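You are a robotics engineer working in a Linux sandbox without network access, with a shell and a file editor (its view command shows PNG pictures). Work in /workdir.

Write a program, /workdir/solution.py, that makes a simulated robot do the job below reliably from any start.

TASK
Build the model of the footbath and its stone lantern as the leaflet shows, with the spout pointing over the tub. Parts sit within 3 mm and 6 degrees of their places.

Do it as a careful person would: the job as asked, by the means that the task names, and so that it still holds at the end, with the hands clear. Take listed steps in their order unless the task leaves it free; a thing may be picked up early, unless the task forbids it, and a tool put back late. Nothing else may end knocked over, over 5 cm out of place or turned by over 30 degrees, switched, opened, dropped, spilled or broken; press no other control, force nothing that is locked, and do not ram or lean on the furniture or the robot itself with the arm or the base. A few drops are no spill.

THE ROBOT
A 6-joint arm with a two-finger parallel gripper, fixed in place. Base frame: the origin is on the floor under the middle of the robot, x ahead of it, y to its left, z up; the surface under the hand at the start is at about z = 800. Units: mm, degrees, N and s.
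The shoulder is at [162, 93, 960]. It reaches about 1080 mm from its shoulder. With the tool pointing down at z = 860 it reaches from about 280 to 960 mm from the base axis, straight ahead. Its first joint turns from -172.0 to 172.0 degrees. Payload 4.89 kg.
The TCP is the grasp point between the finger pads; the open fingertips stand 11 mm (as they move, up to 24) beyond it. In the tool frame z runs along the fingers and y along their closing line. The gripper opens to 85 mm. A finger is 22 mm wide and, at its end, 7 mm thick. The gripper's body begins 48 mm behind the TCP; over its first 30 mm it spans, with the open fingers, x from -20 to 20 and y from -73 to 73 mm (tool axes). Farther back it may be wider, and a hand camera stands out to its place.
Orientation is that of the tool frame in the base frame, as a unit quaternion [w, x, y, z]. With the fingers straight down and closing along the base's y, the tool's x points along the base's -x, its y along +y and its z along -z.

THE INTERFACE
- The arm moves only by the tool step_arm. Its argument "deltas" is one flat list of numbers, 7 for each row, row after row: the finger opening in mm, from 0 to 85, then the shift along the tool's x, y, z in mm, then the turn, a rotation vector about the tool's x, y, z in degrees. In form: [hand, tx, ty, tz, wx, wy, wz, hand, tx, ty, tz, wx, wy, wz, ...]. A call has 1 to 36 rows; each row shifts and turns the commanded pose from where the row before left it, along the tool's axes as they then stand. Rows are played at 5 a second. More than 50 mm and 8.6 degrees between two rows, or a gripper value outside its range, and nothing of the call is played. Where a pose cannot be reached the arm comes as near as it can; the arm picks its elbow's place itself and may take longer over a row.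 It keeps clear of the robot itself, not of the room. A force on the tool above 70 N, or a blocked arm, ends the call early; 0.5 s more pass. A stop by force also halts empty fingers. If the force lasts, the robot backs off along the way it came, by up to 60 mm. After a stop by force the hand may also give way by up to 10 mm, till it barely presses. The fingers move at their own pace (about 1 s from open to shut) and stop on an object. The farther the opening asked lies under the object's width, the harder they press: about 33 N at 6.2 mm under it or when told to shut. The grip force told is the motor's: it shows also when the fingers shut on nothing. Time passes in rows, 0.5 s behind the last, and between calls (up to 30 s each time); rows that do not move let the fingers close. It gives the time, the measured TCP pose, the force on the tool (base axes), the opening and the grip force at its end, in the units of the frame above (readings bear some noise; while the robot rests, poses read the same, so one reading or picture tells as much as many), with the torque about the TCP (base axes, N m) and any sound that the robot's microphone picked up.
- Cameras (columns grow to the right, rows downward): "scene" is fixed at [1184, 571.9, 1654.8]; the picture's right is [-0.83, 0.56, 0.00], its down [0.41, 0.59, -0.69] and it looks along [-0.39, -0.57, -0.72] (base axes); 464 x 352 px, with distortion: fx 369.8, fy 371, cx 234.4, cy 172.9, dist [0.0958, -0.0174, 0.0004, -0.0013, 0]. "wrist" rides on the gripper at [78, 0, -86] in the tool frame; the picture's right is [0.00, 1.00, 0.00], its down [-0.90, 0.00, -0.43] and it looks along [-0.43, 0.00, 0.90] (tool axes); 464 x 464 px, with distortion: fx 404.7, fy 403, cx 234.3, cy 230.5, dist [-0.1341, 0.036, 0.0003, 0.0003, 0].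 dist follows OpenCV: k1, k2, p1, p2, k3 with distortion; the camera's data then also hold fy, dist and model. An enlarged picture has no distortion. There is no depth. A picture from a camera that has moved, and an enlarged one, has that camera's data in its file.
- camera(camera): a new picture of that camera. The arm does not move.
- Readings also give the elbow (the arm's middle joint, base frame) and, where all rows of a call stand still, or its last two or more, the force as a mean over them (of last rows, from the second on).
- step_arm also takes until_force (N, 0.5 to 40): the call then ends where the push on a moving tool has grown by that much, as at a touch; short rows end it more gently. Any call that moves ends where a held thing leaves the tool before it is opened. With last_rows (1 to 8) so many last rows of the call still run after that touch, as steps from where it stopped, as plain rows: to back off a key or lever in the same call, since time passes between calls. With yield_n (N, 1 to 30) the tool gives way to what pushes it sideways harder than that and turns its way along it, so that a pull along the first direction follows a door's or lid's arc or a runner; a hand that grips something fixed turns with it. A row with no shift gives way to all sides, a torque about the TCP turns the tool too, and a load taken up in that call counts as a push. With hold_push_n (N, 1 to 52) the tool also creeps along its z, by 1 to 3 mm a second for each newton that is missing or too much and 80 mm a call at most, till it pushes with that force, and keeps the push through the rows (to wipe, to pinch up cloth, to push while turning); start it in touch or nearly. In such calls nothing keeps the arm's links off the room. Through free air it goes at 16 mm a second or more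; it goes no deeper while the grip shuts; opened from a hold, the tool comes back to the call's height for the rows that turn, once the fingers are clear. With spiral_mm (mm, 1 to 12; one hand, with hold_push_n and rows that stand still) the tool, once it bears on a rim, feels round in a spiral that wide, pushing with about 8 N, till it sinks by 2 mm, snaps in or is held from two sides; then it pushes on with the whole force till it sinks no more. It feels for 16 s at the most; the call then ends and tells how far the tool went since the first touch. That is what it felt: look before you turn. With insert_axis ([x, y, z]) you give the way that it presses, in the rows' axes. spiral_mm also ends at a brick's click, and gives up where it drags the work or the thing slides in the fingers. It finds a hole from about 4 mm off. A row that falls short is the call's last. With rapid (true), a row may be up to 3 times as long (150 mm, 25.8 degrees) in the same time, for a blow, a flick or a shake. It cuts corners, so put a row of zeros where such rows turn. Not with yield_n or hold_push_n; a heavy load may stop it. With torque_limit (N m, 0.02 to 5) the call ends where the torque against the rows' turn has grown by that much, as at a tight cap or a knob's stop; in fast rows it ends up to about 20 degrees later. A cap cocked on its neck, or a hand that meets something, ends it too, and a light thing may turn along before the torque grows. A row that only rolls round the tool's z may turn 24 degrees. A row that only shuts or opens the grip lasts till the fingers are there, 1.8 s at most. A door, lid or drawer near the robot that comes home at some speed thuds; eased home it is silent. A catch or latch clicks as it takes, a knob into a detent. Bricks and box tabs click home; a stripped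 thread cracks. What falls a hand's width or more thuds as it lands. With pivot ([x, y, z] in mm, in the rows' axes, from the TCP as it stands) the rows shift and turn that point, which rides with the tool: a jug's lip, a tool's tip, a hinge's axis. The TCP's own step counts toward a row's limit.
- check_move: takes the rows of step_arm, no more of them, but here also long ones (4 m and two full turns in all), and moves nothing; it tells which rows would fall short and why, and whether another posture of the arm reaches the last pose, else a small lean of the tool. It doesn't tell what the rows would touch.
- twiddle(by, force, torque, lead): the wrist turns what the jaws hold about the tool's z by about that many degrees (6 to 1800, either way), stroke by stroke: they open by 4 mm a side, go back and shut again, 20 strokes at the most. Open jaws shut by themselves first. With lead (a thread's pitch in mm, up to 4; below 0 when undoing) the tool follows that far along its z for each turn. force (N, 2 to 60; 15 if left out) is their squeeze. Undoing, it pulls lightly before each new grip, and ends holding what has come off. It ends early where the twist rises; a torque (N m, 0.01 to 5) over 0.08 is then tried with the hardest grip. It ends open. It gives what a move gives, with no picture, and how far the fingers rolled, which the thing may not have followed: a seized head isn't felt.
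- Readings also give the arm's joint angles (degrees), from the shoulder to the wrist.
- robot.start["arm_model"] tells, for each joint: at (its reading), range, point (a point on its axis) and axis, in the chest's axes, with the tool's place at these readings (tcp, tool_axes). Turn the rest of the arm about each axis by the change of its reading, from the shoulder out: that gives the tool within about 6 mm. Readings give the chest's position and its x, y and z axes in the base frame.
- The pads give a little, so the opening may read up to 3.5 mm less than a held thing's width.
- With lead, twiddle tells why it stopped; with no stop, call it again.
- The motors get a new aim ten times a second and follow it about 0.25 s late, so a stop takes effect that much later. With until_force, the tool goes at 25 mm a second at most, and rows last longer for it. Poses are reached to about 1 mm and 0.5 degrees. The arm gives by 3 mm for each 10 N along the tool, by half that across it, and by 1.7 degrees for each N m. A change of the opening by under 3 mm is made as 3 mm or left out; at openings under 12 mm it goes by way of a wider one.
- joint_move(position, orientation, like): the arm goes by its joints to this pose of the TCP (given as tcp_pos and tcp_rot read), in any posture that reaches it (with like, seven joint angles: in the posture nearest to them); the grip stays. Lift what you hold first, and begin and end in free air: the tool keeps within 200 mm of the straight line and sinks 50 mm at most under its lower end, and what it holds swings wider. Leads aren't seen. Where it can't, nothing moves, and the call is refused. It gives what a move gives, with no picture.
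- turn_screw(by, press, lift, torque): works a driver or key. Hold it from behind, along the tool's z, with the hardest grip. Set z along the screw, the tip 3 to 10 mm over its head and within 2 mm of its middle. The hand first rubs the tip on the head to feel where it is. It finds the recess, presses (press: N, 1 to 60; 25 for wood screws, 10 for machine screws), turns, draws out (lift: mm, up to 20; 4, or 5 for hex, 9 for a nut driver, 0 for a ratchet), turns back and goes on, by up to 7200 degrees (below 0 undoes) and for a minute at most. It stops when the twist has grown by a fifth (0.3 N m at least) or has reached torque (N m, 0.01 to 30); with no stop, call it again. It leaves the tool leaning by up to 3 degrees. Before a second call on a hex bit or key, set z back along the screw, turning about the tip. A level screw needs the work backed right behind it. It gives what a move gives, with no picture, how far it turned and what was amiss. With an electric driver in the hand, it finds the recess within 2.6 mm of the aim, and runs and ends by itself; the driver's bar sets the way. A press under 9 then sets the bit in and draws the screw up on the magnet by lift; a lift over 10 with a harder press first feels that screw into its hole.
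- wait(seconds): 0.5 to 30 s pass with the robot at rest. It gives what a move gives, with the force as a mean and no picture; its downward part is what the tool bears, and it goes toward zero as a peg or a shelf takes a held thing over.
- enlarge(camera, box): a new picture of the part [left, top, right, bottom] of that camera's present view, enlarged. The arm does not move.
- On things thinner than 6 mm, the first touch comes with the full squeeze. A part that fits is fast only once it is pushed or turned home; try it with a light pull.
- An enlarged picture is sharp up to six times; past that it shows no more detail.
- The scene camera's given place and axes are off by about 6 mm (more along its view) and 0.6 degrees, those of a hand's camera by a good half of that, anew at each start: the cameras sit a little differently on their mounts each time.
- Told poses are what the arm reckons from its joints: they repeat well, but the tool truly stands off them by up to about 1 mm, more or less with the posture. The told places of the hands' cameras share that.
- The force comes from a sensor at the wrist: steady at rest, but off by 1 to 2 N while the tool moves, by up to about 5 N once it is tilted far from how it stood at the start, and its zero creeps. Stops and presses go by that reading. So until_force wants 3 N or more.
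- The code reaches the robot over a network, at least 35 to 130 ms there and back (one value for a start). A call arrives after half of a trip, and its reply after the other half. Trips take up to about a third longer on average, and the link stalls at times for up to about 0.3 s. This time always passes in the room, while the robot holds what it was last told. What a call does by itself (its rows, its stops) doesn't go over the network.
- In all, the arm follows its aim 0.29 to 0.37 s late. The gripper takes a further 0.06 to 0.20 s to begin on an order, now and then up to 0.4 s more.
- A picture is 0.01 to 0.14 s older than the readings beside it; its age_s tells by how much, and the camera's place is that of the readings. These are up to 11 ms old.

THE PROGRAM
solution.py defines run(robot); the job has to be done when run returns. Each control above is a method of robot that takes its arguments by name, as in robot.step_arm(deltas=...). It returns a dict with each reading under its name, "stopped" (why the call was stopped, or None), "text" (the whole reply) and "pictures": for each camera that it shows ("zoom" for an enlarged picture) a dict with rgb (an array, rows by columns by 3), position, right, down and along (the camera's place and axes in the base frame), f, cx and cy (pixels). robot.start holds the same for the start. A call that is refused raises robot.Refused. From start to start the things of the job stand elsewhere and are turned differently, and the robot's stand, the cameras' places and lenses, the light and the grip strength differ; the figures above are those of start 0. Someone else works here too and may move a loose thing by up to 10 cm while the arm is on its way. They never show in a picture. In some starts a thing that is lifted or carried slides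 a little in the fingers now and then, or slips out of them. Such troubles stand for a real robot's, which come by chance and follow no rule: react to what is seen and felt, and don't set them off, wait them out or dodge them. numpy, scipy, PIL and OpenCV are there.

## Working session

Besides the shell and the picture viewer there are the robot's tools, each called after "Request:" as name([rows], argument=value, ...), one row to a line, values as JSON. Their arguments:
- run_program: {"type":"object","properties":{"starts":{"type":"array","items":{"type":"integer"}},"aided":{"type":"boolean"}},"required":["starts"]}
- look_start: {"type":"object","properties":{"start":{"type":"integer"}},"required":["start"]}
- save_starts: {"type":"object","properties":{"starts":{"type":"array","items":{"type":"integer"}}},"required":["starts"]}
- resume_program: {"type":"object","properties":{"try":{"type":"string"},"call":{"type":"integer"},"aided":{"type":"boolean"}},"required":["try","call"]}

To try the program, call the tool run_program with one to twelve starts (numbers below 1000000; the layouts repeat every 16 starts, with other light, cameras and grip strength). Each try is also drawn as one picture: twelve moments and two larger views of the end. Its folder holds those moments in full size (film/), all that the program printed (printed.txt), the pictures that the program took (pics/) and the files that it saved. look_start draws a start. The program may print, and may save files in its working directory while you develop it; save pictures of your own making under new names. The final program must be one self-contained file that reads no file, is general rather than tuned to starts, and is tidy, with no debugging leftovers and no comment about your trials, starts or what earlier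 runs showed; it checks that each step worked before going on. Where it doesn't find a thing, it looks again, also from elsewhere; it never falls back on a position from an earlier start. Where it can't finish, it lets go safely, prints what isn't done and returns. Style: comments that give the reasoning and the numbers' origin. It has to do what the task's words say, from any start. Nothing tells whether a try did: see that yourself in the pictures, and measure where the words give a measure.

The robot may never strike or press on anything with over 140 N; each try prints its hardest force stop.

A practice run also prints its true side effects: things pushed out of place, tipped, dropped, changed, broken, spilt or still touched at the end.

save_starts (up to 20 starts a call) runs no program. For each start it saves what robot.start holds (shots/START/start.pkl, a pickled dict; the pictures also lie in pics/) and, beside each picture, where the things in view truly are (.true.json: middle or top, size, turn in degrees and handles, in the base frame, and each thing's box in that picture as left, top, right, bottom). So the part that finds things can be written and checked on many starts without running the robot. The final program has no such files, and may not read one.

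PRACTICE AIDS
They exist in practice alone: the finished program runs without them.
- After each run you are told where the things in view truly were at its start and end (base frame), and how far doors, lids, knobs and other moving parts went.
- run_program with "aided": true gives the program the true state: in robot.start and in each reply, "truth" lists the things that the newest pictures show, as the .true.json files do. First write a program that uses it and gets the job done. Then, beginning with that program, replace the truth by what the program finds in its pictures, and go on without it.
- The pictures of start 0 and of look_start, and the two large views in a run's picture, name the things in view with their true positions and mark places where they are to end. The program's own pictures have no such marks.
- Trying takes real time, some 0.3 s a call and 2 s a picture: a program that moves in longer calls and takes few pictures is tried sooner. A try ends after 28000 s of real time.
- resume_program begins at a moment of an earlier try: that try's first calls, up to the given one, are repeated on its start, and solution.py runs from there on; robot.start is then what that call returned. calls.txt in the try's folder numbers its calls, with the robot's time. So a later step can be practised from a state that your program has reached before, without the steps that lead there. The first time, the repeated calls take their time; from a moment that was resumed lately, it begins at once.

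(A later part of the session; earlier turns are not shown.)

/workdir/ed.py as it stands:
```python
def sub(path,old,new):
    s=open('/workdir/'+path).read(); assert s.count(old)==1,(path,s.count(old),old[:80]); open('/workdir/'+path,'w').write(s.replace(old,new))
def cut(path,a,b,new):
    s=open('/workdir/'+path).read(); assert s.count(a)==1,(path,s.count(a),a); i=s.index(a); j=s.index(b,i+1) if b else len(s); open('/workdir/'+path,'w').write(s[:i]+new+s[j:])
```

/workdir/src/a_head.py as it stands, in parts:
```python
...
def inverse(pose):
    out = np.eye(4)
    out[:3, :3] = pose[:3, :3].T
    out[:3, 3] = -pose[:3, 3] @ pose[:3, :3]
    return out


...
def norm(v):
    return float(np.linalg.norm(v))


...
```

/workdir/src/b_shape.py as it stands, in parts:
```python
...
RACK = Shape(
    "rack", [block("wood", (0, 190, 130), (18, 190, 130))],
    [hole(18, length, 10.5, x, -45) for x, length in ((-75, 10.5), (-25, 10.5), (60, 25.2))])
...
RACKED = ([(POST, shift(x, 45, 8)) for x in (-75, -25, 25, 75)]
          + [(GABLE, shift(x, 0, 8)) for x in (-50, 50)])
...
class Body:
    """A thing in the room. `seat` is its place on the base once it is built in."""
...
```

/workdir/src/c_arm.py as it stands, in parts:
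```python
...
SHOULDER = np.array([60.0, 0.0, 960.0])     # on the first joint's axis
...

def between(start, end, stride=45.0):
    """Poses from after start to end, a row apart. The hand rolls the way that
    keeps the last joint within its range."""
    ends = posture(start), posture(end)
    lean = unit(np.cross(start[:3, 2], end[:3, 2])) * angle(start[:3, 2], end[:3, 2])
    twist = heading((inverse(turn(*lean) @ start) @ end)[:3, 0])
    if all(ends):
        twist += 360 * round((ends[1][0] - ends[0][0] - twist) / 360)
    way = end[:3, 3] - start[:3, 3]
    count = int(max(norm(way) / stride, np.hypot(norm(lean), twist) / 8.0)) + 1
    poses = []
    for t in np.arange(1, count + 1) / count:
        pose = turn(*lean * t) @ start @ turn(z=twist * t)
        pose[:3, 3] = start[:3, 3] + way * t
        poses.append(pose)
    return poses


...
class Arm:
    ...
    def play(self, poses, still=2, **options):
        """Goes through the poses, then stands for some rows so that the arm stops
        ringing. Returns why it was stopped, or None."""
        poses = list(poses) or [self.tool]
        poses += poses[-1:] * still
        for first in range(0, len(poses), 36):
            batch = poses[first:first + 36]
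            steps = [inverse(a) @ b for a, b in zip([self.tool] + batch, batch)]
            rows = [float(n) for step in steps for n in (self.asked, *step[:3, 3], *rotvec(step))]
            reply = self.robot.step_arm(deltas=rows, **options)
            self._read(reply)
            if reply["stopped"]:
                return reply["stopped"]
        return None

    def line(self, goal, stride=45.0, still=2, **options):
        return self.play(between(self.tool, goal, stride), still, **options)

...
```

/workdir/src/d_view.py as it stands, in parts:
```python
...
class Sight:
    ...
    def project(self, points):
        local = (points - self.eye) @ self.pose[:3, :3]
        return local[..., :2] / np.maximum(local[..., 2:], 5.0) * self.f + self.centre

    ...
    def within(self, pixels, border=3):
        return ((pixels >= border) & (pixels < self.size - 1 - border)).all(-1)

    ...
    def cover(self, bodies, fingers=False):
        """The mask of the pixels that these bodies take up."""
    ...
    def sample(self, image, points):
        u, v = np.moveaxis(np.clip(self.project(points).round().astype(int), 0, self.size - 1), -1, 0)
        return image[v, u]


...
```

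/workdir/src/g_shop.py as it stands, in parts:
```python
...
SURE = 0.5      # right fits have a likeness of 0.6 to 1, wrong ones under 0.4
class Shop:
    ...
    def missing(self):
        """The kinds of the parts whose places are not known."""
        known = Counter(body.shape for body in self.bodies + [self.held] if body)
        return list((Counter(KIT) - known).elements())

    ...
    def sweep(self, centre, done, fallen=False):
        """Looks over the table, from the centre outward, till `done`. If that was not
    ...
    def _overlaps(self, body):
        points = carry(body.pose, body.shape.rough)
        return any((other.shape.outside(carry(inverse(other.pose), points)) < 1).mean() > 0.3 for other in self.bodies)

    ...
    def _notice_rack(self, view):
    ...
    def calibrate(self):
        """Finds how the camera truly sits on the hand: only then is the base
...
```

```bash
cd /workdir && cat src/e_fit.py src/f_grip.py
```

```text
# ------------------------------------------------- fitting shapes to pictures

def frame_at(point, axes=None):
    frame = np.eye(4) if axes is None else axes.copy()
    frame[:3, 3] = point
    return frame


def solve_edges(rows, offsets, strengths, worth, reach, sigma, gone):
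    """The step that best brings each point onto one of the edges found beside it.
    sigma is how far each unknown is expected to stray, gone how far it already has."""
    step = np.zeros(rows.shape[1])
    for width in reach * np.array([0.8, 0.6, 0.45, 0.35, 0.35]):
        weights = strengths ** 2 / (1 + ((offsets - (rows @ step)[:, None]) / width) ** 2) ** 2
        pick = np.arange(len(rows)), weights.argmax(1)
        weighted = rows.T * (weights[pick] * worth)
        step = np.linalg.solve(weighted @ rows + np.diag(sigma ** -2.0), weighted @ offsets[pick] - gone / sigma ** 2)
    return step


def motion_rows(points, across, frame):
    """How far the points move across their edges for each mm and degree of the frame."""
    lever = np.cross(points - frame[:3, 3], across) * np.pi / 180
    return np.hstack([across @ frame[:3, :3], lever @ frame[:3, :3]])


def refine(bodies, view, others, frame, sigma, reaches=(2.0, 1.2, 0.7)):
    """The common move that lays the bodies' edges on those in the picture.
    sigma gives the expected error along and about the frame's axes."""
    move, gone, sigma = np.eye(4), np.zeros(6), np.array(sigma, float)
    for reach in reaches:
        moved = [Body(body.shape, move @ body.pose) for body in bodies]
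        outlines = [view.outline(body, without(moved, body) + others) for body in moved]
        points, along, sure = map(np.concatenate, zip(*outlines))
        if len(points) < 8:
            break
        across, offsets, strengths = view.edges_across(points, along, reach)
        # Neighbouring points err alike, so all count as about 30 measurements of 0.1 mm and 0.3 pixels.
        scale = view.scale(points)
        worth = np.where(sure, 1.0, 0.5) * min(0.5, 30 / len(points)) / (0.1 ** 2 + (0.3 / scale) ** 2)
        rows = motion_rows(points, across, move @ frame)
        step = solve_edges(rows, offsets, strengths, worth, max(reach, 1.5 / scale.mean()), sigma, gone)
        move, gone = move @ frame @ nudge(step) @ inverse(frame), gone + step
    return move


def support(body, view, others):
    """The share of the body's sure edges that the picture shows where they should be."""
    points, along, sure = view.outline(body, others)
    if sure.sum() < 8:
        return 0.0
    _, offsets, strengths = view.edges_across(points[sure], along[sure], 1.0)
    slack = np.hypot(0.45, 0.9 / view.scale(body.middle))
    return float((np.minimum(1, 1.5 * strengths) * np.exp(-(offsets / slack) ** 4)).max(1).mean())


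def match(body, moves, view, others, slack):
    """For each small move of the body, how near to edges (within about slack mm) it brings its outline."""
    points, along, sure = view.outline(body, others)
    every = sure.sum() // 130 + 1
    points, along = points[sure][::every], along[sure][::every]
    if len(points) < 8:
        return np.zeros(len(moves))
    turns = moves[:, :3, :3].transpose(0, 2, 1)
    points = points @ turns + moves[:, None, :3, 3]
    pixels = view.project(points)
    tangent = view.project(points + along @ turns) - pixels
    direction = np.round(np.arctan2(tangent[..., 1], tangent[..., 0]) * 8 / np.pi).astype(int) % 8
    u, v = np.moveaxis(np.clip(pixels.round().astype(int), 0, view.size - 1), -1, 0)
    distance = view.edge_distances[direction, v, u] / max(1.5, slack * view.scale(body.middle))
    return (view.within(pixels) / (1 + distance ** 2)).mean(1)


def grid_of_moves(frame, *ranges):
    """All moves made of these shifts along and turns about the frame's axes."""
    steps = np.stack(np.meshgrid(*ranges), -1).reshape(-1, 6)
    moves = np.tile(np.eye(4), (len(steps), 1, 1))
    moves[:, :3, 3] = steps[:, :3]
    moves[:, :3, :3] = Rotation.from_rotvec(steps[:, 3:], degrees=True).as_matrix()
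    return frame @ moves @ inverse(frame)


def span(reach, step):
    return np.arange(-round(reach / step), round(reach / step) + 1) * float(step)


def contrast(body, moves, view, others, paint, slack):
    """For each small move of the body, how much more of the paint lies slack mm
    inside the border of its painted faces than as far outside. Bare wood goes by its edges."""
    points, along, _ = view.outline(body, others)
    across = unit(np.cross(along, view.eye - points))
    mask, step = view.painted(body).astype(int), across * 2 / view.scale(body.middle)
    side = view.sample(mask, points + step) - view.sample(mask, points - step)
    keep = np.flatnonzero(side)
    keep = keep[::len(keep) // 70 + 1]
    if len(keep) < 8:
        return match(body, moves, view, others, 0.75 * slack)
    inward = across[keep] * side[keep, None] * slack
    inside, outside = (
        view.sample(paint, (points[keep] + way) @ moves[:, :3, :3].transpose(0, 2, 1) + moves[:, None, :3, 3])
        for way in (inward, -inward))
    return (inside - outside).mean(1)


def likeness(body, view, others):
    """How well the picture shows the body, from 0 to 1: by its edges, by its paint
    where it should be, and by the lack of that paint around it."""
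    free = ~view.cover(others, fingers=True)
    inside = ndimage.binary_erosion(view.painted(body), iterations=2) & free
    around = cv2.distanceTransform((~view.cover([body])).astype(np.uint8), cv2.DIST_L2, 3) / view.scale(body.middle)
    around = (around > 1.5) & (around < 5) & free
    edges = support(body, view, others)
    if inside.sum() < 30 or around.sum() < 30:
        return edges * 0.8
    paint = view.paint(body.shape.paints)
    return edges * float(np.clip(0.15 + paint[inside].mean() - 1.5 * paint[around].mean(), 0, 1))


def track(body, view, others, reach, yaw):
    """Looks for a resting body within so many mm and degrees. Returns (likeness, body)."""
    shape, step = body.shape, max(0.5, reach / 6)
    moves = grid_of_moves(frame_at(carry(body.pose, shape.paint_middle)), span(reach, step), span(reach, step),
                          0, 0, 0, span(yaw, min(3, 80 / shape.radius)))
    body = Body(shape, moves[match(body, moves, view, others, step).argmax()] @ body.pose)
    body.pose = refine([body], view, others, frame_at(body.middle), (3, 3, 0.7, 0.1, 0.1, 4)) @ body.pose
    return likeness(body, view, others), body


def likeliest(fits):
    return max(fits, key=lambda fit: fit[0], default=(0.0, None))


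def search(shape, rest, spot, reach, view, others):
    """Looks for the shape, resting so but turned any way, with its paint within
    `reach` of the line of sight to the spot. Returns (likeness, body)."""
    step = max(1.5, reach / (8 if shape.paints & PAINTS.keys() else 20), shape.paint_length / 50)
    yaw = min(15.0, np.degrees(3.5 * step / shape.paint_length))
    paint = np.where(view.cover(others, fingers=True), np.float32(0.3), view.paint(shape.paints))
    paint = cv2.GaussianBlur(paint, (0, 0), 0.5 * step * view.scale(spot))
    middle = carry(rest, shape.paint_middle)
    centre = view.ground(view.project(spot), middle[2])
    moves = grid_of_moves(frame_at(centre), span(reach, step), span(reach, step), 0, 0, 0, 0)
    found = []
    for way in np.arange(0, 360 / shape.turns if abs(rest[2, 2]) > 0.99 else 360, yaw):
        body = Body(shape, shift(*centre) @ turn(z=way) @ shift(*-middle) @ rest)
        scores = contrast(body, moves, view, [], paint, step)
        found.append((scores.max(), Body(shape, moves[scores.argmax()] @ body.pose)))
    found.sort(key=lambda fit: -fit[0])
    return likeliest(track(body, view, others, 1.5 * step, yaw) for score, body in found[:4]
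                     if score > max(0.2, 0.8 * found[0][0]))


def blobs(view, paints, known):
    """The sharp-edged patches of these paints that no known body accounts for. Each is
    given by its border, taken as 12 mm over the table, and its area in mm2."""
    taken = cv2.distanceTransform((~view.cover(known, fingers=True)).astype(np.uint8), cv2.DIST_L2, 3) < 5
    mask = ((view.paint(paints) > 0.5) & ~taken).astype(np.uint8)
    mask = cv2.morphologyEx(mask, cv2.MORPH_CLOSE, np.ones((3, 3)))
    mask = cv2.morphologyEx(mask, cv2.MORPH_OPEN, np.ones((5, 5)))
    for contour in cv2.findContours(mask, cv2.RETR_EXTERNAL, cv2.CHAIN_APPROX_NONE)[0]:
        u, v = contour[:, 0].T
        points = view.ground(contour[:, 0], TABLE + 12)
        area = cv2.contourArea(points[:, :2].astype(np.float32))
        if area > 100 and (view.edge_distances[:, v, u].min(0) < 3).mean() > 0.35:     # glare has no edges
            yield points, area


def extent(points):
    """The middle and the (width, length) of the smallest rectangle round the points, seen from above."""
    middle, sides, _ = cv2.minAreaRect(points[:, :2].astype(np.float32))
    return np.array([*middle, points[0, 2]]), np.sort(sides)


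# -------------------------------------------------------- choosing a grip

AIR = 4.0       # between each open pad and the part
APPROACH = 50.0     # the hand comes and goes along its fingers for so far


class Grip:
    """The tool's pose in the part's frame, the width between the pads, and the
    middle of what they touch (tool frame)."""

    def __init__(self, pose, width, contact, cost):
        self.pose, self.width, self.contact, self.cost = pose, width, contact, cost
        self.opening = width + 2 * AIR


@lru_cache(maxsize=None)
def grips(shape):
    """All grips on the shape's flats, in groups that share the tool's direction. A grip costs
    the more the less of the pads it uses and the farther it is from the centre of mass."""
    groups = []
    for axis, low, high in shape.flats:
        across, low, high = np.eye(3)[axis], np.array(low, float), np.array(high, float)
        centre, width = (low + high) / 2, high[axis] - low[axis]
        ranges = [np.arange(a + 0.5, b) if k != axis else centre[k] for k, (a, b) in enumerate(zip(low, high))]
        face = np.stack(np.meshgrid(*ranges), -1).reshape(-1, 3) - centre       # a point for each mm2
        for tilt in np.arange(0, 360, 7.5):
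            along = carry(turn(*across * tilt), Y if axis == 2 else -Z)
            way = shift(*centre)
            way[:3, :3] = np.stack([np.cross(across, along), across, along], 1)
            points, group = face @ way[:3, :3], []
            for side in (0, -7, 7, -16, 16, -30, 30):
                strip = points[np.abs(points[:, 0] - side) < 11]
                for depth in (4, 5, 6, 7.5, 9, 11, 13, 16, 20, 25) if len(strip) else ():
                    tip = strip[:, 2].min() - 0.5 + depth
                    touched, place = strip[strip[:, 2] < tip], np.array([side, 0, tip - fingertip(width)])
                    if len(touched) >= 60 and tip < strip[:, 2].max() + 2:
                        lever = carry(way, touched.mean(0)) - shape.balance
                        cost = 150 / len(touched) + 0.04 * norm(lever[:2]) + 0.02 * abs(side) + 0.01 * depth
                        group.append(Grip(way @ shift(*place), width, touched.mean(0) - place, cost))
            if group:
                groups += [group, [Grip(grip.pose @ turn(z=180), width, grip.contact * (-1, 1, 1), grip.cost)
                                   for grip in group]]
    return groups


class Site:
    """A part at some pose, and how well the hand gets at it there."""

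    def __init__(self, body, room):
        self.body, self.room = body, room
        self.near = room.skin[lengths(room.skin - body.middle) < 240]
        self.own = carry(body.pose, body.shape.skin)
        self._costs = {}

    def lean_cost(self, grip):
        lean = angle(self.body.pose[:3, :3] @ grip.pose[:3, 2], -Z)
        return 0.015 * lean + (lean / 45) ** 2 if lean < 70 else np.inf

    def cost(self, grip):
        """0 with 5 mm or more to spare all round, infinite with under 1.2 mm or out of reach."""
        if grip not in self._costs:
            gap = self._gap(self.body.pose @ grip.pose, grip)
            self._costs[grip] = 2 / gap - 0.4 if gap >= 1.2 else np.inf
        return self._costs[grip]

    def _gap(self, tool, grip):
        gap = min(5.0, hand_height(tool, grip.width - 2))
        # Open, the hand moves along its fingers; shut, it moves straight up or down with the part.
        passes = [(tool @ shift(z=-back), grip.opening) for back in (0, 15, 30, APPROACH)]
        passes += [(shift(z=up) @ tool, grip.width) for up in (0, 15, 30, APPROACH)]
        if gap < 1.2 or not all(self.room.reaches(pose) for pose, _ in (passes[0], passes[3], passes[7])):
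            return 0.0
        if min(hand_gap(carry(inverse(pose), self.own), opening) for pose, opening in passes[:3]) < 1.5:
            return 0.0
        near = self.near[self.near[:, 2] > TABLE + hand_height(tool, grip.width) - 5]
        for pose, opening in passes:
            gap = min(gap, hand_gap(carry(inverse(pose), near), opening))
            if gap < 1.2:
                break
        return gap


def choose_grip(source, goals, penalty):
    """The best (grip, goal) that takes the part at the source and sets it
    at one of the goals, or None. penalty(grip, goal) adds to a direction's cost."""
    options = []
    for group in grips(source.body.shape):
        for goal in goals:
            cost = source.lean_cost(group[0]) + goal.lean_cost(group[0])
            if cost < np.inf:
                cost += penalty(group[len(group) // 10], goal)
                options += [(cost + grip.cost, grip, goal) for grip in group]
    least, best = np.inf, None
    for cost, grip, goal in sorted(options, key=lambda option: option[0]):
        if cost >= least:
            break
        cost += source.cost(grip)
        if cost < least and cost + goal.cost(grip) < least:
            least, best = cost + goal.cost(grip), (grip, goal)
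    return best
```

```bash
cd /workdir && cat src/g_shop.py src/h_build.py
```

```text
# ------------------------------------------------------ finding the things

SURE = 0.5      # right fits have a likeness of 0.6 to 1, wrong ones under 0.4


class Shop:
    """What is known of the room, and the looking that keeps it true."""

    def __init__(self, robot):
        self.arm = Arm(robot)
        self.eyes = Eyes(robot, self.arm)
        scene = robot.start["pictures"]["scene"]
        position, along = np.array(scene["position"]), np.array(scene["along"])
        self.centre = position + along * (TABLE - position[2]) / along[2]       # where to look first
        self.bodies = []        # all that stands in the room
        self.held = None        # the part in the hand, with its pose in the tool's frame
        self.base = self.leaflet = self.rack = None
        self.sightings = []     # bodies, with the view in which they were found

    def missing(self):
        """The kinds of the parts whose places are not known."""
        known = Counter(body.shape for body in self.bodies + [self.held] if body)
        return list((Counter(KIT) - known).elements())

    def route(self, tool):
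        load = carry(self.held.pose, self.held.shape.rough) if self.held else None
        return Room(self.bodies).route(self.arm.tool, tool, max(self.arm.opening, self.arm.asked), load)

    def follow(self, route):
        if route is None:
            raise Trouble("there is no clear way")
        stopped = self.arm.play(route, still=3)
        self.check_hold()
        if stopped:
            raise Trouble(f"the arm was stopped on its way ({stopped})")

    def check_hold(self):
        # With nothing between them the fingers get to the opening asked, 8 mm under the part's width.
        if self.held and self.arm.opening < self.arm.asked + 2:
            raise Dropped("it left the fingers")

    def face(self, point, distance, cost=None):
        """Brings the camera to look at the point from that far; by default from as high
        above and with as little turning as it can. Returns whether it found a way."""
        arm, room = self.arm, Room(self.bodies)
        # Till they are found, the hand stays above the leaflet (264 mm high) and the racked posts (102).
        lowest = 290 if not self.leaflet else 130 if not self.rack else 30
        # Pitched by 8 degrees, the camera has the point midway between the fingers and the picture's top.
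        behind = DOWN @ shift(z=-distance) @ turn(x=-8) @ inverse(self.eyes.mount)
        options = []
        for lean, bearing, roll in itertools.product((6, 18, 30, 42), range(0, 360, 45), range(0, 360, 20)):
            tool = shift(*point) @ turn(z=bearing) @ turn(y=lean) @ turn(z=roll - bearing) @ behind
            found = posture(tool)
            if found and hand_height(tool, 85) > lowest:
                effort = 0.12 * abs(found[0] - arm.roll) + 0.3 * angle(tool[:3, 2], -Z)
                options.append((cost(lean, found[0]) if cost else lean + effort, tool))
        tools = (tool for _, tool in sorted(options, key=lambda option: option[0])
                 if room.free(tool, 85, None, 22) and self.eyes.sight(tool, 85).shows(point[None], self.bodies)[0])
        for tool in itertools.islice(tools, 3):
            route = self.route(tool)
            if route:
                self.follow(route)
                if arm.asked < 85:
                    arm.fingers(85)
                return True
        return False

    def sweep(self, centre, done, fallen=False):
        """Looks over the table, from the centre outward, till `done`. If that was not
        enough it looks once more, from nearer and from other places."""
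        for distance in (430, 320):
            cells = np.stack(np.meshgrid(span(640, 40), span(640, 40), 10), -1).reshape(-1, 3) + self.centre
            radius = lengths((cells - SHOULDER)[:, :2])
            cells = cells[(radius > 300) & (radius < 1080) & (lengths(cells - self.centre) < 660)]
            for body in filter(None, (self.base, self.leaflet)):
                cells = cells[~body.overhangs(cells)]
            aims, last = cells, centre
            while len(aims) and len(cells) and not done():
                # A picture takes in about 0.4 of its distance round its aim.
                gain = (cdist(aims, cells) < 0.4 * distance) @ np.exp(-lengths(cells - centre) / 250)
                if gain.max() < 0.4:
                    break
                last = aims[(gain / (1 + lengths(aims - last) / 1500)).argmax()]
                aims = aims[lengths(aims - last) > 90]
                if self.face(last, distance):
                    view = self.eyes.wide()
                    self.notice(view, fallen)
                    steep = lengths((cells - view.eye)[:, :2]) < 0.75 * distance
                    cells = cells[~(steep & view.shows(cells, self.bodies, 60))]
        return done()

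    def notice(self, view, fallen=False):
        """Adds what the picture shows of the things not found yet."""
        if not self.base:
            return self._notice_base(view)
        if not self.rack:
            self._notice_rack(view)
        for paints in ({"red"}, {"brown"}, {"water"}, {"green"}, {"slate", "stone", "yellow"}, {"white"}):
            for points, _ in blobs(view, paints, self.bodies):
                spot, size = extent(points)
                if not view.within(view.project(points)).all() or not 280 < norm((spot - SHOULDER)[:2]) < 1150:
                    continue
                guesses = []
                for shape in dict.fromkeys(self.missing()):
                    if shape.paints & paints and (fallen or shape not in (POST, GABLE)):
                        for rest in shape.rests[:None if fallen else 1]:
                            corners = carry(rest, shape.painted)
                            plan = extent(corners)[1]
                            # Seen from aside, a thing looks longer by up to its height.
                            if (0.6 * plan < size).all() and (size < 1.3 * plan + np.ptp(corners[:, 2]) + 60).all():
                                guesses.append((shape, rest, spot, 6 + np.abs(size - plan).max() / 2))
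                if guesses:
                    close = self.eyes.close(points, 22)
                    score, body = likeliest(search(*guess, close, self.bodies) for guess in guesses)
                    if score > SURE and not self._overlaps(body):
                        self.bodies.append(body)
                        self.sightings.append(([body], close))

    def _overlaps(self, body):
        points = carry(body.pose, body.shape.rough)
        return any((other.shape.outside(carry(inverse(other.pose), points)) < 1).mean() > 0.3 for other in self.bodies)

    def _notice_base(self, view):
        # Till the base shows where the table is, the warmer part of the picture stands in for it.
        tones = view.tones[view.tones[..., 2] > np.percentile(view.tones[..., 2], 30)]
        order = np.argsort(tones[:, 0] - tones[:, 1])
        view.tint = np.median(tones[order[len(order) * 7 // 10:len(order) * 9 // 10], :2], 0)
        score, base = likeliest(search(BASE, BASE.rests[0], points.mean(0), 8, view, [])
                                for points, area in blobs(view, {"green"}, []) if 1200 < area < 3000)   # the moss
        if score > SURE:
            plate = view.cover([base])
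            around = ndimage.binary_dilation(plate, iterations=40) & ~view.cover([base], fingers=True)
            self.eyes.tint = np.median(view.tones[around][:, :2], 0)
            self.base, self.centre = base, base.middle * (1, 1, 0) + TABLE * Z
            self.bodies.append(base)

    def _notice_rack(self, view):
        for points, _ in blobs(view, {"brown"}, self.bodies):
            spot, size = extent(points)
            gables = [patch for patch, _ in blobs(view, {"white"}, self.bodies) if norm(patch.mean(0) - spot) < 90]
            if gables and size[0] > 25 and view.within(view.project(spot), 60):
                score, rack = search(FULL_RACK, shift(z=TABLE), spot, 70, view, self.bodies)
                if score > SURE:
                    self.rack = Body(RACK, rack.pose)
                    found = [self.rack] + [Body(shape, rack.pose @ pose) for shape, pose in RACKED]
                    self.bodies += found
                    self.sightings.append((found, view))
                    return

    def find_leaflet(self):
        """The leaflet stands along the base's long side: finds its white board from over both ends."""
        views = [self.eyes.wide() for x in (-150, 190) if self.face(carry(self.base.pose, (x, 60, 0)), 470)]
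        leaflet, score = Body(LEAFLET, self.base.pose @ shift(22, 160)), 0
        for reach, step, yaws in ((120, 8, span(15, 3)), (10, 2, span(3, 0.5))):
            moves = grid_of_moves(leaflet.pose, span(reach, step), span(reach, step), 0, 0, 0, yaws)
            scores = np.zeros(len(moves))
            for view in views:
                white = view.paint({"white"}) * ~view.cover([self.base], fingers=True)
                scores += contrast(leaflet, moves, view, [], cv2.GaussianBlur(white, (0, 0), step / 2), step)
            leaflet.pose, score = moves[scores.argmax()] @ leaflet.pose, scores.max()
        if score < 0.6:
            raise Trouble("the leaflet's stand was not found, so the arm could not keep clear of it")
        self.leaflet = leaflet
        self.bodies.append(leaflet)

    def calibrate(self):
        """Finds how the camera truly sits on the hand: only then is the base
        in the same place from far and near and with the hand rolled any way."""
        base, others, fits = self.base, without(self.bodies, self.base), []
        side = -1 if self.arm.roll > 0 else 1
        for roll, distance in ((-135, 330), (-135, 170), (-45, 170), (45, 330), (45, 170), (135, 170)):
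            if self.face(base.middle + 10 * Z, distance, lambda lean, at: abs(lean - 25) + abs(at - side * roll)):
                view = self.eyes.wide()
                seen = track(base, view, others, 10, 2)[1]
                seen.pose = refine([seen], view, others, frame_at(seen.middle), (3, 3, 4, 1, 1, 1)) @ seen.pose
                if support(seen, view, others) > 0.7:
                    fits.append((view, seen))
        if len(fits) < 3:
            raise Trouble("too few clear pictures of the base to set the camera right")
        rows, offsets = [np.diag(1 / np.array([8, 8, 0.5, 0.03, 0.03, 2, 3, 3, 3, 0.5, 0.5, 0.5]))], [np.zeros(12)]
        for view, seen in fits:
            points, along, _ = view.outline(seen, others)
            across = unit(np.cross(along, view.eye - points)) * np.sqrt(12 / len(points)) / 0.4     # as 12 readings of 0.4 mm
            rows.append(np.hstack([motion_rows(points, across, base.pose), -motion_rows(points, across, view.pose)]))
            offsets.append(((points - carry(base.pose @ inverse(seen.pose), points)) * across).sum(1))
        offsets[0][2] = (TABLE - base.pose[2, 3]) / 0.5
        step = np.linalg.lstsq(np.vstack(rows), np.concatenate(offsets), rcond=None)[0]
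        base.pose, self.eyes.correction = base.pose @ nudge(step[:6]), nudge(step[6:])
        for bodies, view in self.sightings:
            middle = bodies[0].middle
            pixel, view.pose = view.project(middle), view.told @ self.eyes.correction
            move = shift(*view.ground(pixel, middle[2] - bodies[0].pose[2, 3] + TABLE) - middle)
            for body in bodies:
                body.pose = move @ body.pose

    def survey(self):
        self.follow(between(self.arm.tool, shift(z=max(0, TABLE + 330 - self.arm.tool[2, 3])) @ self.arm.tool))
        if not self.sweep(self.centre, lambda: self.base):
            raise Trouble("the base was not found")
        self.find_leaflet()
        self.sweep(self.centre, lambda: not self.missing())
        self.calibrate()


# --------------------------------------------------------------- building

class Builder(Shop):
    """Takes the parts and sets them into the model."""

    def __init__(self, robot):
        super().__init__(robot)
        self.grip = None

    def built(self):
        return [body for body in self.bodies if body.seat is not None]

    def plan(self, body, poses):
        """A grip that takes the body and sets it at one of these poses: (grip, pose) or None."""
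        others = without(self.bodies, body)
        room = Room(others)

        def penalty(grip, goal):
            postures = [posture(pose @ grip.pose) for pose in (body.pose, goal.body.pose)]
            rolls = [self.arm.roll] + [found[0] if found else 0 for found in postures]
            # The camera has to see the joint, and the less the hand rolls the better.
            sight = Sight(np.eye(4), shift(z=20) @ goal.body.pose @ grip.pose @ self.eyes.mount, 1, (0, 0), (0, 0), [])
            blind = sight.hidden(carry(goal.body.pose, goal.body.shape.middle)[None] + 15 * Z, others)[0]
            return 3 * blind + 0.002 * np.abs(np.diff(rolls)).sum()

        found = choose_grip(Site(body, room), [Site(Body(body.shape, pose), room) for pose in poses], penalty)
        return found and (found[0], found[1].body.pose)

    def look_again(self, body):
        """Measures a loose part anew from where the hand is. Returns whether it is still there."""
        others = without(self.bodies, body)
        score, seen = track(body, self.eyes.close(body.corners, 12), others, 7, 9)
        if score > SURE:
            body.pose = seen.pose
        return score > SURE

    def take(self, body, poses):
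        """Picks the body up so that it can be set at one of the poses, and returns that pose."""
        arm = self.arm
        for _ in range(4):
            found = self.plan(body, poses)
            if not found:
                raise Trouble("no grip")
            grip, goal = found
            hover = body.pose @ grip.pose @ shift(z=-APPROACH)
            off = inverse(arm.tool) @ hover
            if norm(off[:3, 3]) < 20 and norm(rotvec(off)) < 12:
                break
            arm.asked = grip.opening
            self.follow(self.route(hover))
            if not self.look_again(body):
                raise Trouble("gone")
        arm.line(hover, still=0)
        tool = body.pose @ grip.pose
        if arm.line(tool, stride=10, until_force=6):
            arm.line(hover)
            raise Trouble("the fingers met something on their way down")
        arm.fingers(grip.width - 8)
        if abs(arm.opening - grip.width + 1.5) > 3.5:
            arm.fingers(grip.opening)
            arm.line(hover)
            raise Trouble("the fingers did not close on it")
        # The pads centre and square the part; along them it stays where it was.
        off = inverse(arm.tool) @ tool
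        self.held = Body(body.shape, shift(off[0, 3], 0, off[2, 3]) @ turn(y=rotvec(off)[1]) @ inverse(grip.pose))
        self.grip = grip
        self.bodies.remove(body)
        self.follow(between(arm.tool, shift(z=APPROACH) @ tool, 10))
        return goal

    def carried(self):
        return Body(self.held.shape, self.arm.tool @ self.held.pose)

    def look_at_joint(self, goal, wide):
        """Measures the held part and the model in one picture, so that the camera's errors cancel."""
        part = self.carried()
        view = self.eyes.wide() if wide else self.eyes.close(np.vstack([part.corners, carry(goal, part.shape.corners)]), 12)
        part = Body(part.shape, view.tool @ self.held.pose)
        frame = view.tool @ shift(*self.grip.contact)
        part.pose = refine([part], view, self.bodies, frame, (0.8, 0.5, 0.3, 0.5, 1.0, 0.5)) @ part.pose
        self.held.pose = inverse(view.tool) @ part.pose
        model = [self.base] + self.built()
        move = refine(model, view, [part], frame_at(goal[:3, 3]), (1, 1, 0.4, 0.05, 0.05, 0.3))
        for body in model:
            body.pose = move @ body.pose
        return move @ goal

    def insert(self, goal, depth):
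        arm = self.arm
        self.follow(self.route(shift(z=APPROACH) @ goal @ inverse(self.held.pose)))
        goal = self.look_at_joint(goal, True)
        self.follow(between(arm.tool, shift(z=depth + 4) @ goal @ inverse(self.held.pose), 12))
        goal = self.look_at_joint(goal, False)
        tool = goal @ inverse(self.held.pose)
        arm.line(shift(z=depth + 3) @ tool)
        arm.line(shift(z=-6) @ tool, stride=2.5, still=0, until_force=10)
        arm.rest()
        return goal, arm.tool[2, 3] - tool[2, 3]

    def let_go(self):
        arm, body = self.arm, self.carried()
        self.held = None
        self.bodies.append(body)
        arm.fingers(self.grip.opening)
        arm.line(arm.tool @ shift(z=-APPROACH), stride=15)
        return body

    def build_step(self, shape, seat, depth):
        body = min((body for body in self.bodies if body.shape is shape and body.seat is None),
                   key=lambda body: norm(body.middle - self.base.middle))
        goal = self.take(body, [self.base.pose @ seat @ like for like in shape.likes])
        goal, proud = self.insert(goal, depth)
        body = self.let_go()
        body.seat, body.pose = inverse(self.base.pose) @ goal, goal
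        return body, proud
```

```bash
cd /workdir && cat dev/log.py dev/try1.py dev/util.py dev/survey1.py build.py ed.py show.py t7.py
```

```text
import pickle,time,traceback,json,os
np.set_printoptions(precision=2,suppress=True,linewidth=200)
_LOG=open('log.txt','w'); _T0=time.time(); _S={'n':0,'calls':0,'t':0,'shop':None}
os.makedirs('v',exist_ok=True)
def log(*a):
    print(f"[{time.time()-_T0:4.0f} c{_S['calls']} t{_S['t']:.0f}]",*a,file=_LOG,flush=True)
def p6(p): return np.r_[p[:3,3],rotvec(p)]
def pb(b): return f"{b.shape.name} {b.pose[:3,3]} yaw {heading(b.pose[:3,0]):.1f} up {b.pose[2,:3]}" if b else None
class Rec:
    def __init__(s,r): s.r=r; s.start=r.start; s.Refused=r.Refused; s.last=r.start
    def __getattr__(s,n):
        f=getattr(s.r,n)
        def g(**k):
            out=f(**k); _S['calls']+=1; _S['t']=out.get('time_s',_S['t']); s.last=out
            if out.get('truth'): _S['truth']=out['truth']
            if n not in('camera','enlarge'):
                opt={a:b for a,b in k.items() if a!='deltas'}
                if opt or out['stopped']: log('   ',n,len(k.get('deltas',[]))//7,opt,'->',out['stopped'],'tcp',np.array(out['tcp_pos']),'F',np.array(out.get('mean force',out['ft_force'])),'op',out['opening'],[l for l in out['text'].split('\n') if l.split(':')[0] not in out and l.strip()])
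            return out
        return g
def wrap(owner,name,after):
    f=getattr(owner,name) if owner else globals()[name]
    def g(*a,**k):
        t=time.time(); r=f(*a,**k); after(r,time.time()-t,*a,**k); return r
    setattr(owner,name,g) if owner else globals().__setitem__(name,g)
def _v(r,dt,eyes,picture):
    _S['n']+=1; r.n=_S['n']; sh=_S['shop']
    p=dict(picture); p['rgb']=cv2.imencode('.png',picture['rgb'])[1]
    pickle.dump((p,eyes.mount,eyes.correction,eyes.arm.opening,eyes.tint,[(b.shape.name,b.pose,b.seat) for b in sh.bodies],sh.held and (sh.held.shape.name,sh.held.pose),_S.pop('truth',None)),open(f'v/{r.n}.pkl','wb'))
wrap(Eyes,'_view',_v)
wrap(Shop,'__init__',lambda r,dt,s,robot:_S.__setitem__('shop',s))
wrap(None,'search',lambda r,dt,shape,rest,spot,reach,view,others:log(f'  search v{view.n}',shape.name,spot[:2].round(),round(reach),f'-> {r[0]:.2f}',pb(r[1]) if r[0]>.3 else '',f'{dt:.1f}s'))
wrap(Shop,'face',lambda r,dt,s,point,distance,cost=None:log('face',point.round(),distance,r,f'roll {s.arm.roll} {dt:.1f}s missing {len(s.missing())}'))
wrap(Shop,'calibrate',lambda r,dt,s:log('calib',p6(s.eyes.correction),pb(s.base)))
wrap(Shop,'find_leaflet',lambda r,dt,s:log('leaflet',p6(inverse(s.base.pose)@s.leaflet.pose)))
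def dump(shop,name):
    pickle.dump((shop.eyes.lens,shop.eyes.mount,shop.eyes.correction,shop.eyes.tint,[(b.shape.name,b.pose,b.seat) for b in shop.bodies],shop.arm.tool,_S['calls']),open(name,'wb'))
def restore(robot,path,cls=None):
    lens,mount,corr,tint,bodies,tool,calls=pickle.load(open('/workdir/runs/'+path,'rb'))
    SH={s.name:s for s in KIT+[BASE,RACK,LEAFLET]}; _S['calls']=calls
    st=dict(robot.wait(seconds=0.5)); st['pictures']={'wrist':lens,'scene':lens}; robot.start=st
    shop=(cls or Shop)(robot); e=shop.eyes; e.mount,e.correction,e.tint=mount,corr,tint; shop.arm.asked=min(85,shop.arm.opening)
    for n,p,seat in bodies:
        b=Body(SH[n],p); b.seat=seat; shop.bodies.append(b)
        if n in('base','rack','leaflet'): setattr(shop,n,b)
    shop.centre=shop.base.middle*(1,1,0)+TABLE*Z
    return shop
def _ref(r,dt,bodies,view,others,frame,sigma,**k):
    if _S['shop'].held: log(f'  refine v{view.n}',bodies[0].shape.name,p6(inverse(frame)@r@frame),'sup %.2f'%support(Body(bodies[0].shape,r@bodies[0].pose),view,others+bodies[1:]),f'{dt:.1f}s')
wrap(None,'refine',_ref)
wrap(Builder,'plan',lambda r,dt,s,body,poses:log('plan',pb(body),r and (f'w {r[0].width} at {r[0].pose[:3,3]} dir {r[0].pose[:3,2]} cost {r[0].cost:.2f} rolls',[round(posture(p@r[0].pose)[0]) for p in (body.pose,r[1])]),f'{dt:.1f}s'))
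wrap(Builder,'look_again',lambda r,dt,s,body:log(f"look v{_S['n']}",r,pb(body)))
wrap(Builder,'take',lambda r,dt,s,body,poses:log('took; opening',s.arm.opening,'held vs grip',p6(s.held.pose@s.grip.pose)))
def run(robot):
    robot=Rec(robot); shop=Builder(robot)
    try:
        shop.survey(); dump(shop,'state0.pkl')
        for k,(shape,seat,depth) in enumerate(STEPS):
            log('STEP',k,shape.name)
            body,proud=shop.build_step(shape,seat,depth)
            v=shop.eyes.wide(); print(k,shape.name,'proud %.1f'%proud,'sup %.2f'%support(body,v,without(shop.bodies,body)),'v',v.n); dump(shop,f'state{k+1}.pkl')
            if proud>4 and shape is not ROOF: break
    except Exception: print(traceback.format_exc()[-700:])
import glob,pickle,json,time,sys
for _f in sorted(glob.glob('/workdir/src/*.py')): exec(compile(open(_f).read(),_f,'exec'))
sys.path.insert(0,'/workdir')
from mont import mont
NAMES={'model tub':TUB,'model bench':BENCH,'model post':POST,'bamboo spout':SPOUT,'short beam':SHORT_BEAM,'long beam':LONG_BEAM,'white gable':GABLE,'model roof':ROOF,'steam vent':VENT,'stone pillar':PILLAR,'stone light box':LIGHT_BOX,'stone hat':HAT}
SHAPES={s.name:s for s in KIT+[BASE,RACK,LEAFLET]}
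def truebody(t):
    s=NAMES[t['name']]; return Body(s,shift(*t['centre'][:2],t['foot_top_z'][0])@turn(z=t['yaw'])@shift(-s.middle[0],0,0))
def truth(s): return [truebody(t) for t in json.load(open(f'/workdir/shots/{s%16}/pics/000_scene.true.json'))['things']]
def overlay(view,bodies,others=(),k=2,text=None):
    o=cv2.resize(np.clip(view.rgb*(125/np.median(view.rgb)).clip(1,1.8),0,255).astype(np.uint8),None,fx=k,fy=k,interpolation=cv2.INTER_CUBIC)
    for b in bodies:
        p,a,sure=view.outline(b,[x for x in list(bodies)+list(others) if x is not b])
        for q,s in zip(view.project(p),sure): cv2.circle(o,tuple(np.round(q*k+(k-1)/2).astype(int)),k,(0,255,0) if s else (255,0,255),-1)
    if text: cv2.putText(o,text,(4,16*k),0,0.55*k,(255,255,0),k)
    return o
np.set_printoptions(precision=2,suppress=True,linewidth=200)
def mk(t):
    b=Body(SHAPES[t[0]],t[1]); b.seat=t[2] if len(t)>2 else None; return b
def rundir(r): return sorted(glob.glob(f'/workdir/runs/{r}*'))[-1] if not glob.glob(f'/workdir/runs/{r}') else f'/workdir/runs/{r}'
def load(r,n):
    p,mount,corr,op,tint,bodies,held,tr=pickle.load(open(f'{rundir(r)}/v/{n}.pkl','rb'))
    p['rgb']=cv2.imdecode(p['rgb'],1); v=View(p,mount,corr,op,tint); v.n=n; v.truth=tr; v.opening=op
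    v.bodies=[mk(t) for t in bodies]; v.held=held and Body(SHAPES[held[0]],v.tool@held[1]); return v
def p6(p): return np.r_[p[:3,3],rotvec(p)]
def paintmap(v): 
    m=(np.dstack([v.paint(['brown','red']),v.paint(['white','green','yellow']),v.paint(['slate','stone','water'])])*255).astype(np.uint8)
    c=v.cover(v.bodies,True); m[c]=m[c]//3+60; return m
def run(robot):
    robot=Rec(robot); shop=Shop(robot)
    try:
        shop.survey(); dump(shop,'state0.pkl')
        print('missing',[s.name for s in shop.missing()],'pics',_S['n'],'wall',round(time.time()-_T0))
    except Exception: log(traceback.format_exc()); print('failed')
import sys,glob
s=''.join(open(f).read() for f in sorted(glob.glob('/workdir/src/*.py')))
for d in sys.argv[1:]: s+='\n\n'+open(f'/workdir/dev/{d}.py').read()
open('/workdir/solution.py','w').write(s)
# undefined-name check
import symtable,builtins
top=symtable.symtable(s,'solution.py','exec'); known={x.get_name() for x in top.get_symbols() if x.is_assigned() or x.is_imported()}|set(dir(builtins))
def walk(t):
    for x in t.get_symbols():
        if x.is_global() and x.is_referenced() and x.get_name() not in known: print('UNDEFINED',x.get_name(),'in',t.get_name())
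    for c in t.get_children(): walk(c)
walk(top); print('built',s.count('\n'),'lines')
def sub(path,old,new):
    s=open('/workdir/'+path).read(); assert s.count(old)==1,(path,s.count(old),old[:80]); open('/workdir/'+path,'w').write(s.replace(old,new))
def cut(path,a,b,new):
    s=open('/workdir/'+path).read(); assert s.count(a)==1,(path,s.count(a),a); i=s.index(a); j=s.index(b,i+1) if b else len(s); open('/workdir/'+path,'w').write(s[:i]+new+s[j:])
# show.py run cols scale n[p|r] ...   (p: paint map, r: raw)
exec(open('/workdir/dev/util.py').read())
ims=[]
for a in sys.argv[4:]:
    run=sys.argv[1]
    if ':' in a: run,a=a.split(':')
    v=load(run,int(a.rstrip('pr')))
    ims.append(paintmap(v) if a[-1]=='p' else overlay(v,[] if a[-1]=='r' else v.bodies+[v.held]*bool(v.held),k=1,text=a))
mont(ims,'/workdir/view/a.png',int(sys.argv[2]),float(sys.argv[3]))
exec(open('dev/util.py').read())
def offline(s):
    class R: start=pickle.load(open(f'/workdir/shots/{s}/start.pkl','rb'))
    shop=Builder(R); shop.arm.tool=shift(z=80)@shop.arm.tool
    for t in pickle.load(open('/workdir/layouts.pkl','rb'))[s]:
        b=mk(t); shop.bodies.append(b)
        if t[0] in('base','rack','leaflet'): setattr(shop,t[0],b)
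    return shop
for s in sys.argv[1:]:
  shop=offline(int(s)); out=[]; T=time.time()
  for shape,seat,depth in STEPS:
    body=min((b for b in shop.bodies if b.shape is shape and b.seat is None),key=lambda b:norm(b.middle-shop.base.middle))
    t=time.time(); f=shop.plan(body,[shop.base.pose@seat@l for l in shape.likes]); t1=time.time()
    if f:
        g,goal=f; shop.arm.asked=shop.arm.opening=g.opening; h=body.pose@g.pose@shift(z=-50); r1=shop.route(h); shop.arm.tool=shift(z=50)@body.pose@g.pose
        shop.bodies.remove(body); shop.held=Body(shape,inverse(g.pose)); r2=shop.route(shift(z=50)@goal@g.pose); shop.held=None; shop.bodies.append(body); shop.arm.tool=goal@g.pose@shift(z=-50); shop.arm.roll=posture(shop.arm.tool)[0]
        lean=angle(g.pose[:3,2],-Z)
        if lean>20 or not r1 or not r2: out.append(f'{shape.name} lean {lean:.0f}'+(' NOROUTE1' if not r1 else '')+(' NOROUTE2' if not r2 else ''))
    else:
        shop.bodies.remove(shop.leaflet); f=shop.plan(body,[shop.base.pose@seat@l for l in shape.likes]); shop.bodies.append(shop.leaflet)
        out.append(f'{shape.name} NOPLAN {body.middle[:2].round()} r{norm((body.middle-SHOULDER)[:2]):.0f} pickable={bool(shop.plan(body,[body.pose]))} w/o leaflet={bool(f)}')
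    body.pose=shop.base.pose@seat; body.seat=seat
  print(s,'leaflet',shop.leaflet.corners[[3,7],:2].round().ravel(),'%.0fs'%(time.time()-T)); [print('    ',o) for o in out]
```

```bash
cd /workdir && cat > e1.py <<'EOF'
from ed import *
sub('src/c_arm.py','def between(start, end, stride=45.0):','def between(start, end, stride=42.0):')
sub('src/c_arm.py','np.hypot(norm(lean), twist) / 8.0)','np.hypot(norm(lean), twist) / 7.5)')
cut('src/c_arm.py','        for first in range(0, len(poses), 36):','            steps = [inverse(a)','''        while poses:
            poses = between(self.tool, poses[0], 48.0, 8.3) + poses[1:]
            batch, poses = poses[:36], poses[36:]
''')
sub('src/c_arm.py','def between(start, end, stride=42.0):','def between(start, end, stride=42.0, swing=7.5):')
sub('src/c_arm.py','np.hypot(norm(lean), twist) / 7.5)','np.hypot(norm(lean), twist) / swing)')
sub('src/c_arm.py','def line(self, goal, stride=45.0','def line(self, goal, stride=42.0')
sub('src/g_shop.py','''        self.sightings = []     # bodies, with the view in which they were found
''','')
sub('src/g_shop.py','''                    if score > SURE and not self._overlaps(body):
                        self.bodies.append(body)
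                        self.sightings.append(([body], close))
''','''                    if score > SURE and not self._overlaps(body) and self._explains(body, points, view):
                        self.bodies.append(body)

    @staticmethod
    def _explains(body, points, view):
        """Whether the body takes up most of the patch, not just one end of a longer part."""
        return view.sample(ndimage.binary_dilation(view.cover([body]), iterations=5), points).mean() > 0.4
''')
sub('src/g_shop.py','''                if not view.within(view.project(points)).all() or not 280 < norm((spot - SHOULDER)[:2]) < 1150:
                    continue
''','''                whole = view.within(view.project(points)).all() and not view.sample(fingers, points).any()
                if not whole or not 280 < norm((spot - SHOULDER)[:2]) < 1150:
                    continue
''')
sub('src/g_shop.py','''            self._notice_rack(view)
''','''            self._notice_rack(view)
        fingers = ndimage.binary_dilation(view.cover([], fingers=True), iterations=10)
''')
sub('src/g_shop.py','''                if score > SURE:
                    self.rack = Body(RACK, rack.pose)
                    found = [self.rack] + [Body(shape, rack.pose @ pose) for shape, pose in RACKED]
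                    self.bodies += found
                    self.sightings.append((found, view))
''','''                if score > 0.7 * SURE:      # bare wood on a wooden table shows fewer of its edges
                    self.rack = Body(RACK, rack.pose)
                    self.bodies += [self.rack] + [Body(shape, rack.pose @ pose) for shape, pose in RACKED]
''')
cut('src/g_shop.py','        for bodies, view in self.sightings:','    def survey','\n')
sub('src/g_shop.py','((-135, 330), (-135, 170), (-45, 170), (45, 330), (45, 170), (135, 170))','((-135, 400), (-135, 250), (-45, 250), (45, 400), (45, 250), (135, 250))')
sub('src/g_shop.py','''        self.sweep(self.centre, lambda: not self.missing())
        self.calibrate()
''','''        self.calibrate()
        self.sweep(self.centre, lambda: not self.missing())
''')
EOF
python3 e1.py && python3 build.py log try1
```

```text
built 1462 lines
```

Request:
run_program(starts=[1,12], aided=true)

```text
start 1: the program ran to its end; ended at 366 s after 216 calls; force stops 0; side effects: none; picture: runs/014_start1/film.png
truly, at the start (base frame, mm): model tub middle [819.0, 0.0, 808.0], turned 40.0 degrees; model bench middle [783.0, 181.0, 813.0], turned -119.0 degrees; model bench middle [562.0, -424.0, 813.0], turned 63.0 degrees; model post middle [746.0, -428.0, 855.0], turned 84.0 degrees; model post middle [752.0, -378.0, 855.0], turned 84.0 degrees; model post middle [757.0, -328.0, 855.0], turned 84.0 degrees; model post middle [763.0, -278.0, 855.0], turned 84.0 degrees; bamboo spout middle [816.0, -174.0, 820.0], turned -159.0 degrees; short beam middle [680.0, 171.0, 805.0], turned 20.0 degrees; white gable middle [794.0, -408.0, 833.0], turned 84.0 degrees; short beam middle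 [877.0, 155.0, 805.0], turned 102.0 degrees; white gable middle [805.0, -308.0, 833.0], turned 84.0 degrees; long beam middle [883.0, 340.0, 805.0], turned 94.0 degrees; long beam middle [840.0, 399.0, 805.0], turned 91.0 degrees; long beam middle [713.0, 498.0, 805.0], turned 27.0 degrees; model roof middle [610.0, 332.0, 827.0], turned 92.0 degrees
truly, at the end (base frame, mm): model bench middle [710.0, -12.0, 825.0], turned 90.0 degrees; model post middle [717.0, -70.0, 855.0], turned 90.0 degrees; bamboo spout middle [675.0, -52.0, 828.0], turned 90.0 degrees; short beam middle [675.0, -70.0, 885.0], turned 0.0 degrees; white gable middle [794.0, -408.0, 833.0], turned 84.0 degrees; white gable middle [805.0, -308.0, 833.0], turned 84.0 degrees; long beam middle [883.0, 340.0, 805.0], turned 94.0 degrees; long beam middle [840.0, 399.0, 805.0], turned 91.0 degrees; long beam middle [713.0, 498.0, 805.0], turned 27.0 degrees; model roof middle [610.0, 332.0, 827.0], turned 92.0 degrees; steam vent middle [683.0, -201.0, 819.0], turned 35.0 degrees; stone light box middle [834.0, -117.0, 813.0], turned -119.0 degrees; stone hat middle [809.0, -537.0, 813.0], turned -46.0 degrees; model base middle [675.0, 10.0, 809.0], turned 90.0 degrees
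0 tub proud 0.6 sup 0.72 v 36
1 spout proud 0.4 sup 0.64 v 40
2 bench proud 2.4 sup 0.49 v 44
3 bench proud 3.5 sup 0.17 v 48
4 post proud -0.4 sup 0.79 v 52
5 post proud -0.7 sup 0.73 v 56
6 post proud -0.5 sup 0.91 v 60
7 post proud -0.5 sup 0.83 v 64
8 short beam proud -0.0 sup 0.97 v 68
9 short beam proud 0.3 sup 0.68 v 72
Traceback (most recent call last):
  File "solution.py", line 1459, in run
    body,proud=shop.build_step(shape,seat,depth)
               ~~~~~~~~~~~~~~~^^^^^^^^^^^^^^^^^^
  File "solution.py", line 1391, in build_step
    goal = self.take(body, [self.base.pose @ seat @ like for like in shape.likes])
  File "solution.py", line 1421, in g
    t=time.time(); r=f(*a,**k); after(r,time.time()-t,*a,**k); return r
                     ~^^^^^^^^
  File "solution.py", line 1337, in take
    raise Trouble("the fingers met something on their way down")
<run_path>.Trouble: the fingers met something on their way down

start 12: the program ran to its end; ended at 102 s after 60 calls; force stops 0; side effects: none; picture: runs/014_start12/film.png
truly, at the start (base frame, mm): model tub middle [793.0, -236.0, 808.0], turned 56.0 degrees; model bench middle [871.0, -191.0, 813.0], turned -93.0 degrees; model bench middle [853.0, -71.0, 813.0], turned 19.0 degrees; model post middle [730.0, -479.0, 855.0], turned 87.0 degrees; model post middle [733.0, -429.0, 855.0], turned 87.0 degrees; model post middle [735.0, -379.0, 855.0], turned 87.0 degrees; model post middle [738.0, -329.0, 855.0], turned 87.0 degrees; bamboo spout middle [760.0, -597.0, 820.0], turned -28.0 degrees; short beam middle [844.0, 15.0, 805.0], turned -8.0 degrees; white gable middle [776.0, -457.0, 833.0], turned 87.0 degrees; short beam middle [671.0, 157.0, 805.0], turned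 25.0 degrees; white gable middle [782.0, -357.0, 833.0], turned 87.0 degrees; long beam middle [853.0, 296.0, 805.0], turned -86.0 degrees; long beam middle [700.0, 287.0, 805.0], turned 83.0 degrees; long beam middle [789.0, 318.0, 805.0], turned 84.0 degrees; model roof middle [552.0, 334.0, 827.0], turned 116.0 degrees
truly, at the end (base frame, mm): model tub middle [751.0, -205.0, 808.0], turned 54.0 degrees; model bench middle [871.0, -191.0, 813.0], turned -93.0 degrees; model bench middle [853.0, -71.0, 813.0], turned 19.0 degrees; model post middle [730.0, -479.0, 855.0], turned 87.0 degrees; model post middle [733.0, -429.0, 855.0], turned 87.0 degrees; model post middle [735.0, -379.0, 855.0], turned 87.0 degrees; model post middle [738.0, -329.0, 855.0], turned 87.0 degrees; bamboo spout middle [760.0, -597.0, 820.0], turned -28.0 degrees; short beam middle [844.0, 15.0, 805.0], turned -8.0 degrees; white gable middle [776.0, -457.0, 833.0], turned 87.0 degrees; short beam middle [671.0, 157.0, 805.0], turned 25.0 degrees; white gable middle [782.0, -357.0, 833.0], turned 87.0 degrees; long beam middle [853.0, 296.0, 805.0], turned -86.0 degrees; long beam middle [700.0, 287.0, 805.0], turned 83.0 degrees; long beam middle [789.0, 318.0, 805.0], turned 84.0 degrees; model roof middle [552.0, 334.0, 827.0], turned 116.0 degrees
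Traceback (most recent call last):
  File "solution.py", line 1459, in run
    body,proud=shop.build_step(shape,seat,depth)
               ~~~~~~~~~~~~~~~^^^^^^^^^^^^^^^^^^
  File "solution.py", line 1391, in build_step
    goal = self.take(body, [self.base.pose @ seat @ like for like in shape.likes])
  File "solution.py", line 1421, in g
    t=time.time(); r=f(*a,**k); after(r,time.time()-t,*a,**k); return r
                     ~^^^^^^^^
  File "solution.py", line 1342, in take
    raise Trouble("the fingers did not close on it")
<run_path>.Trouble: the fingers did not close on it
```

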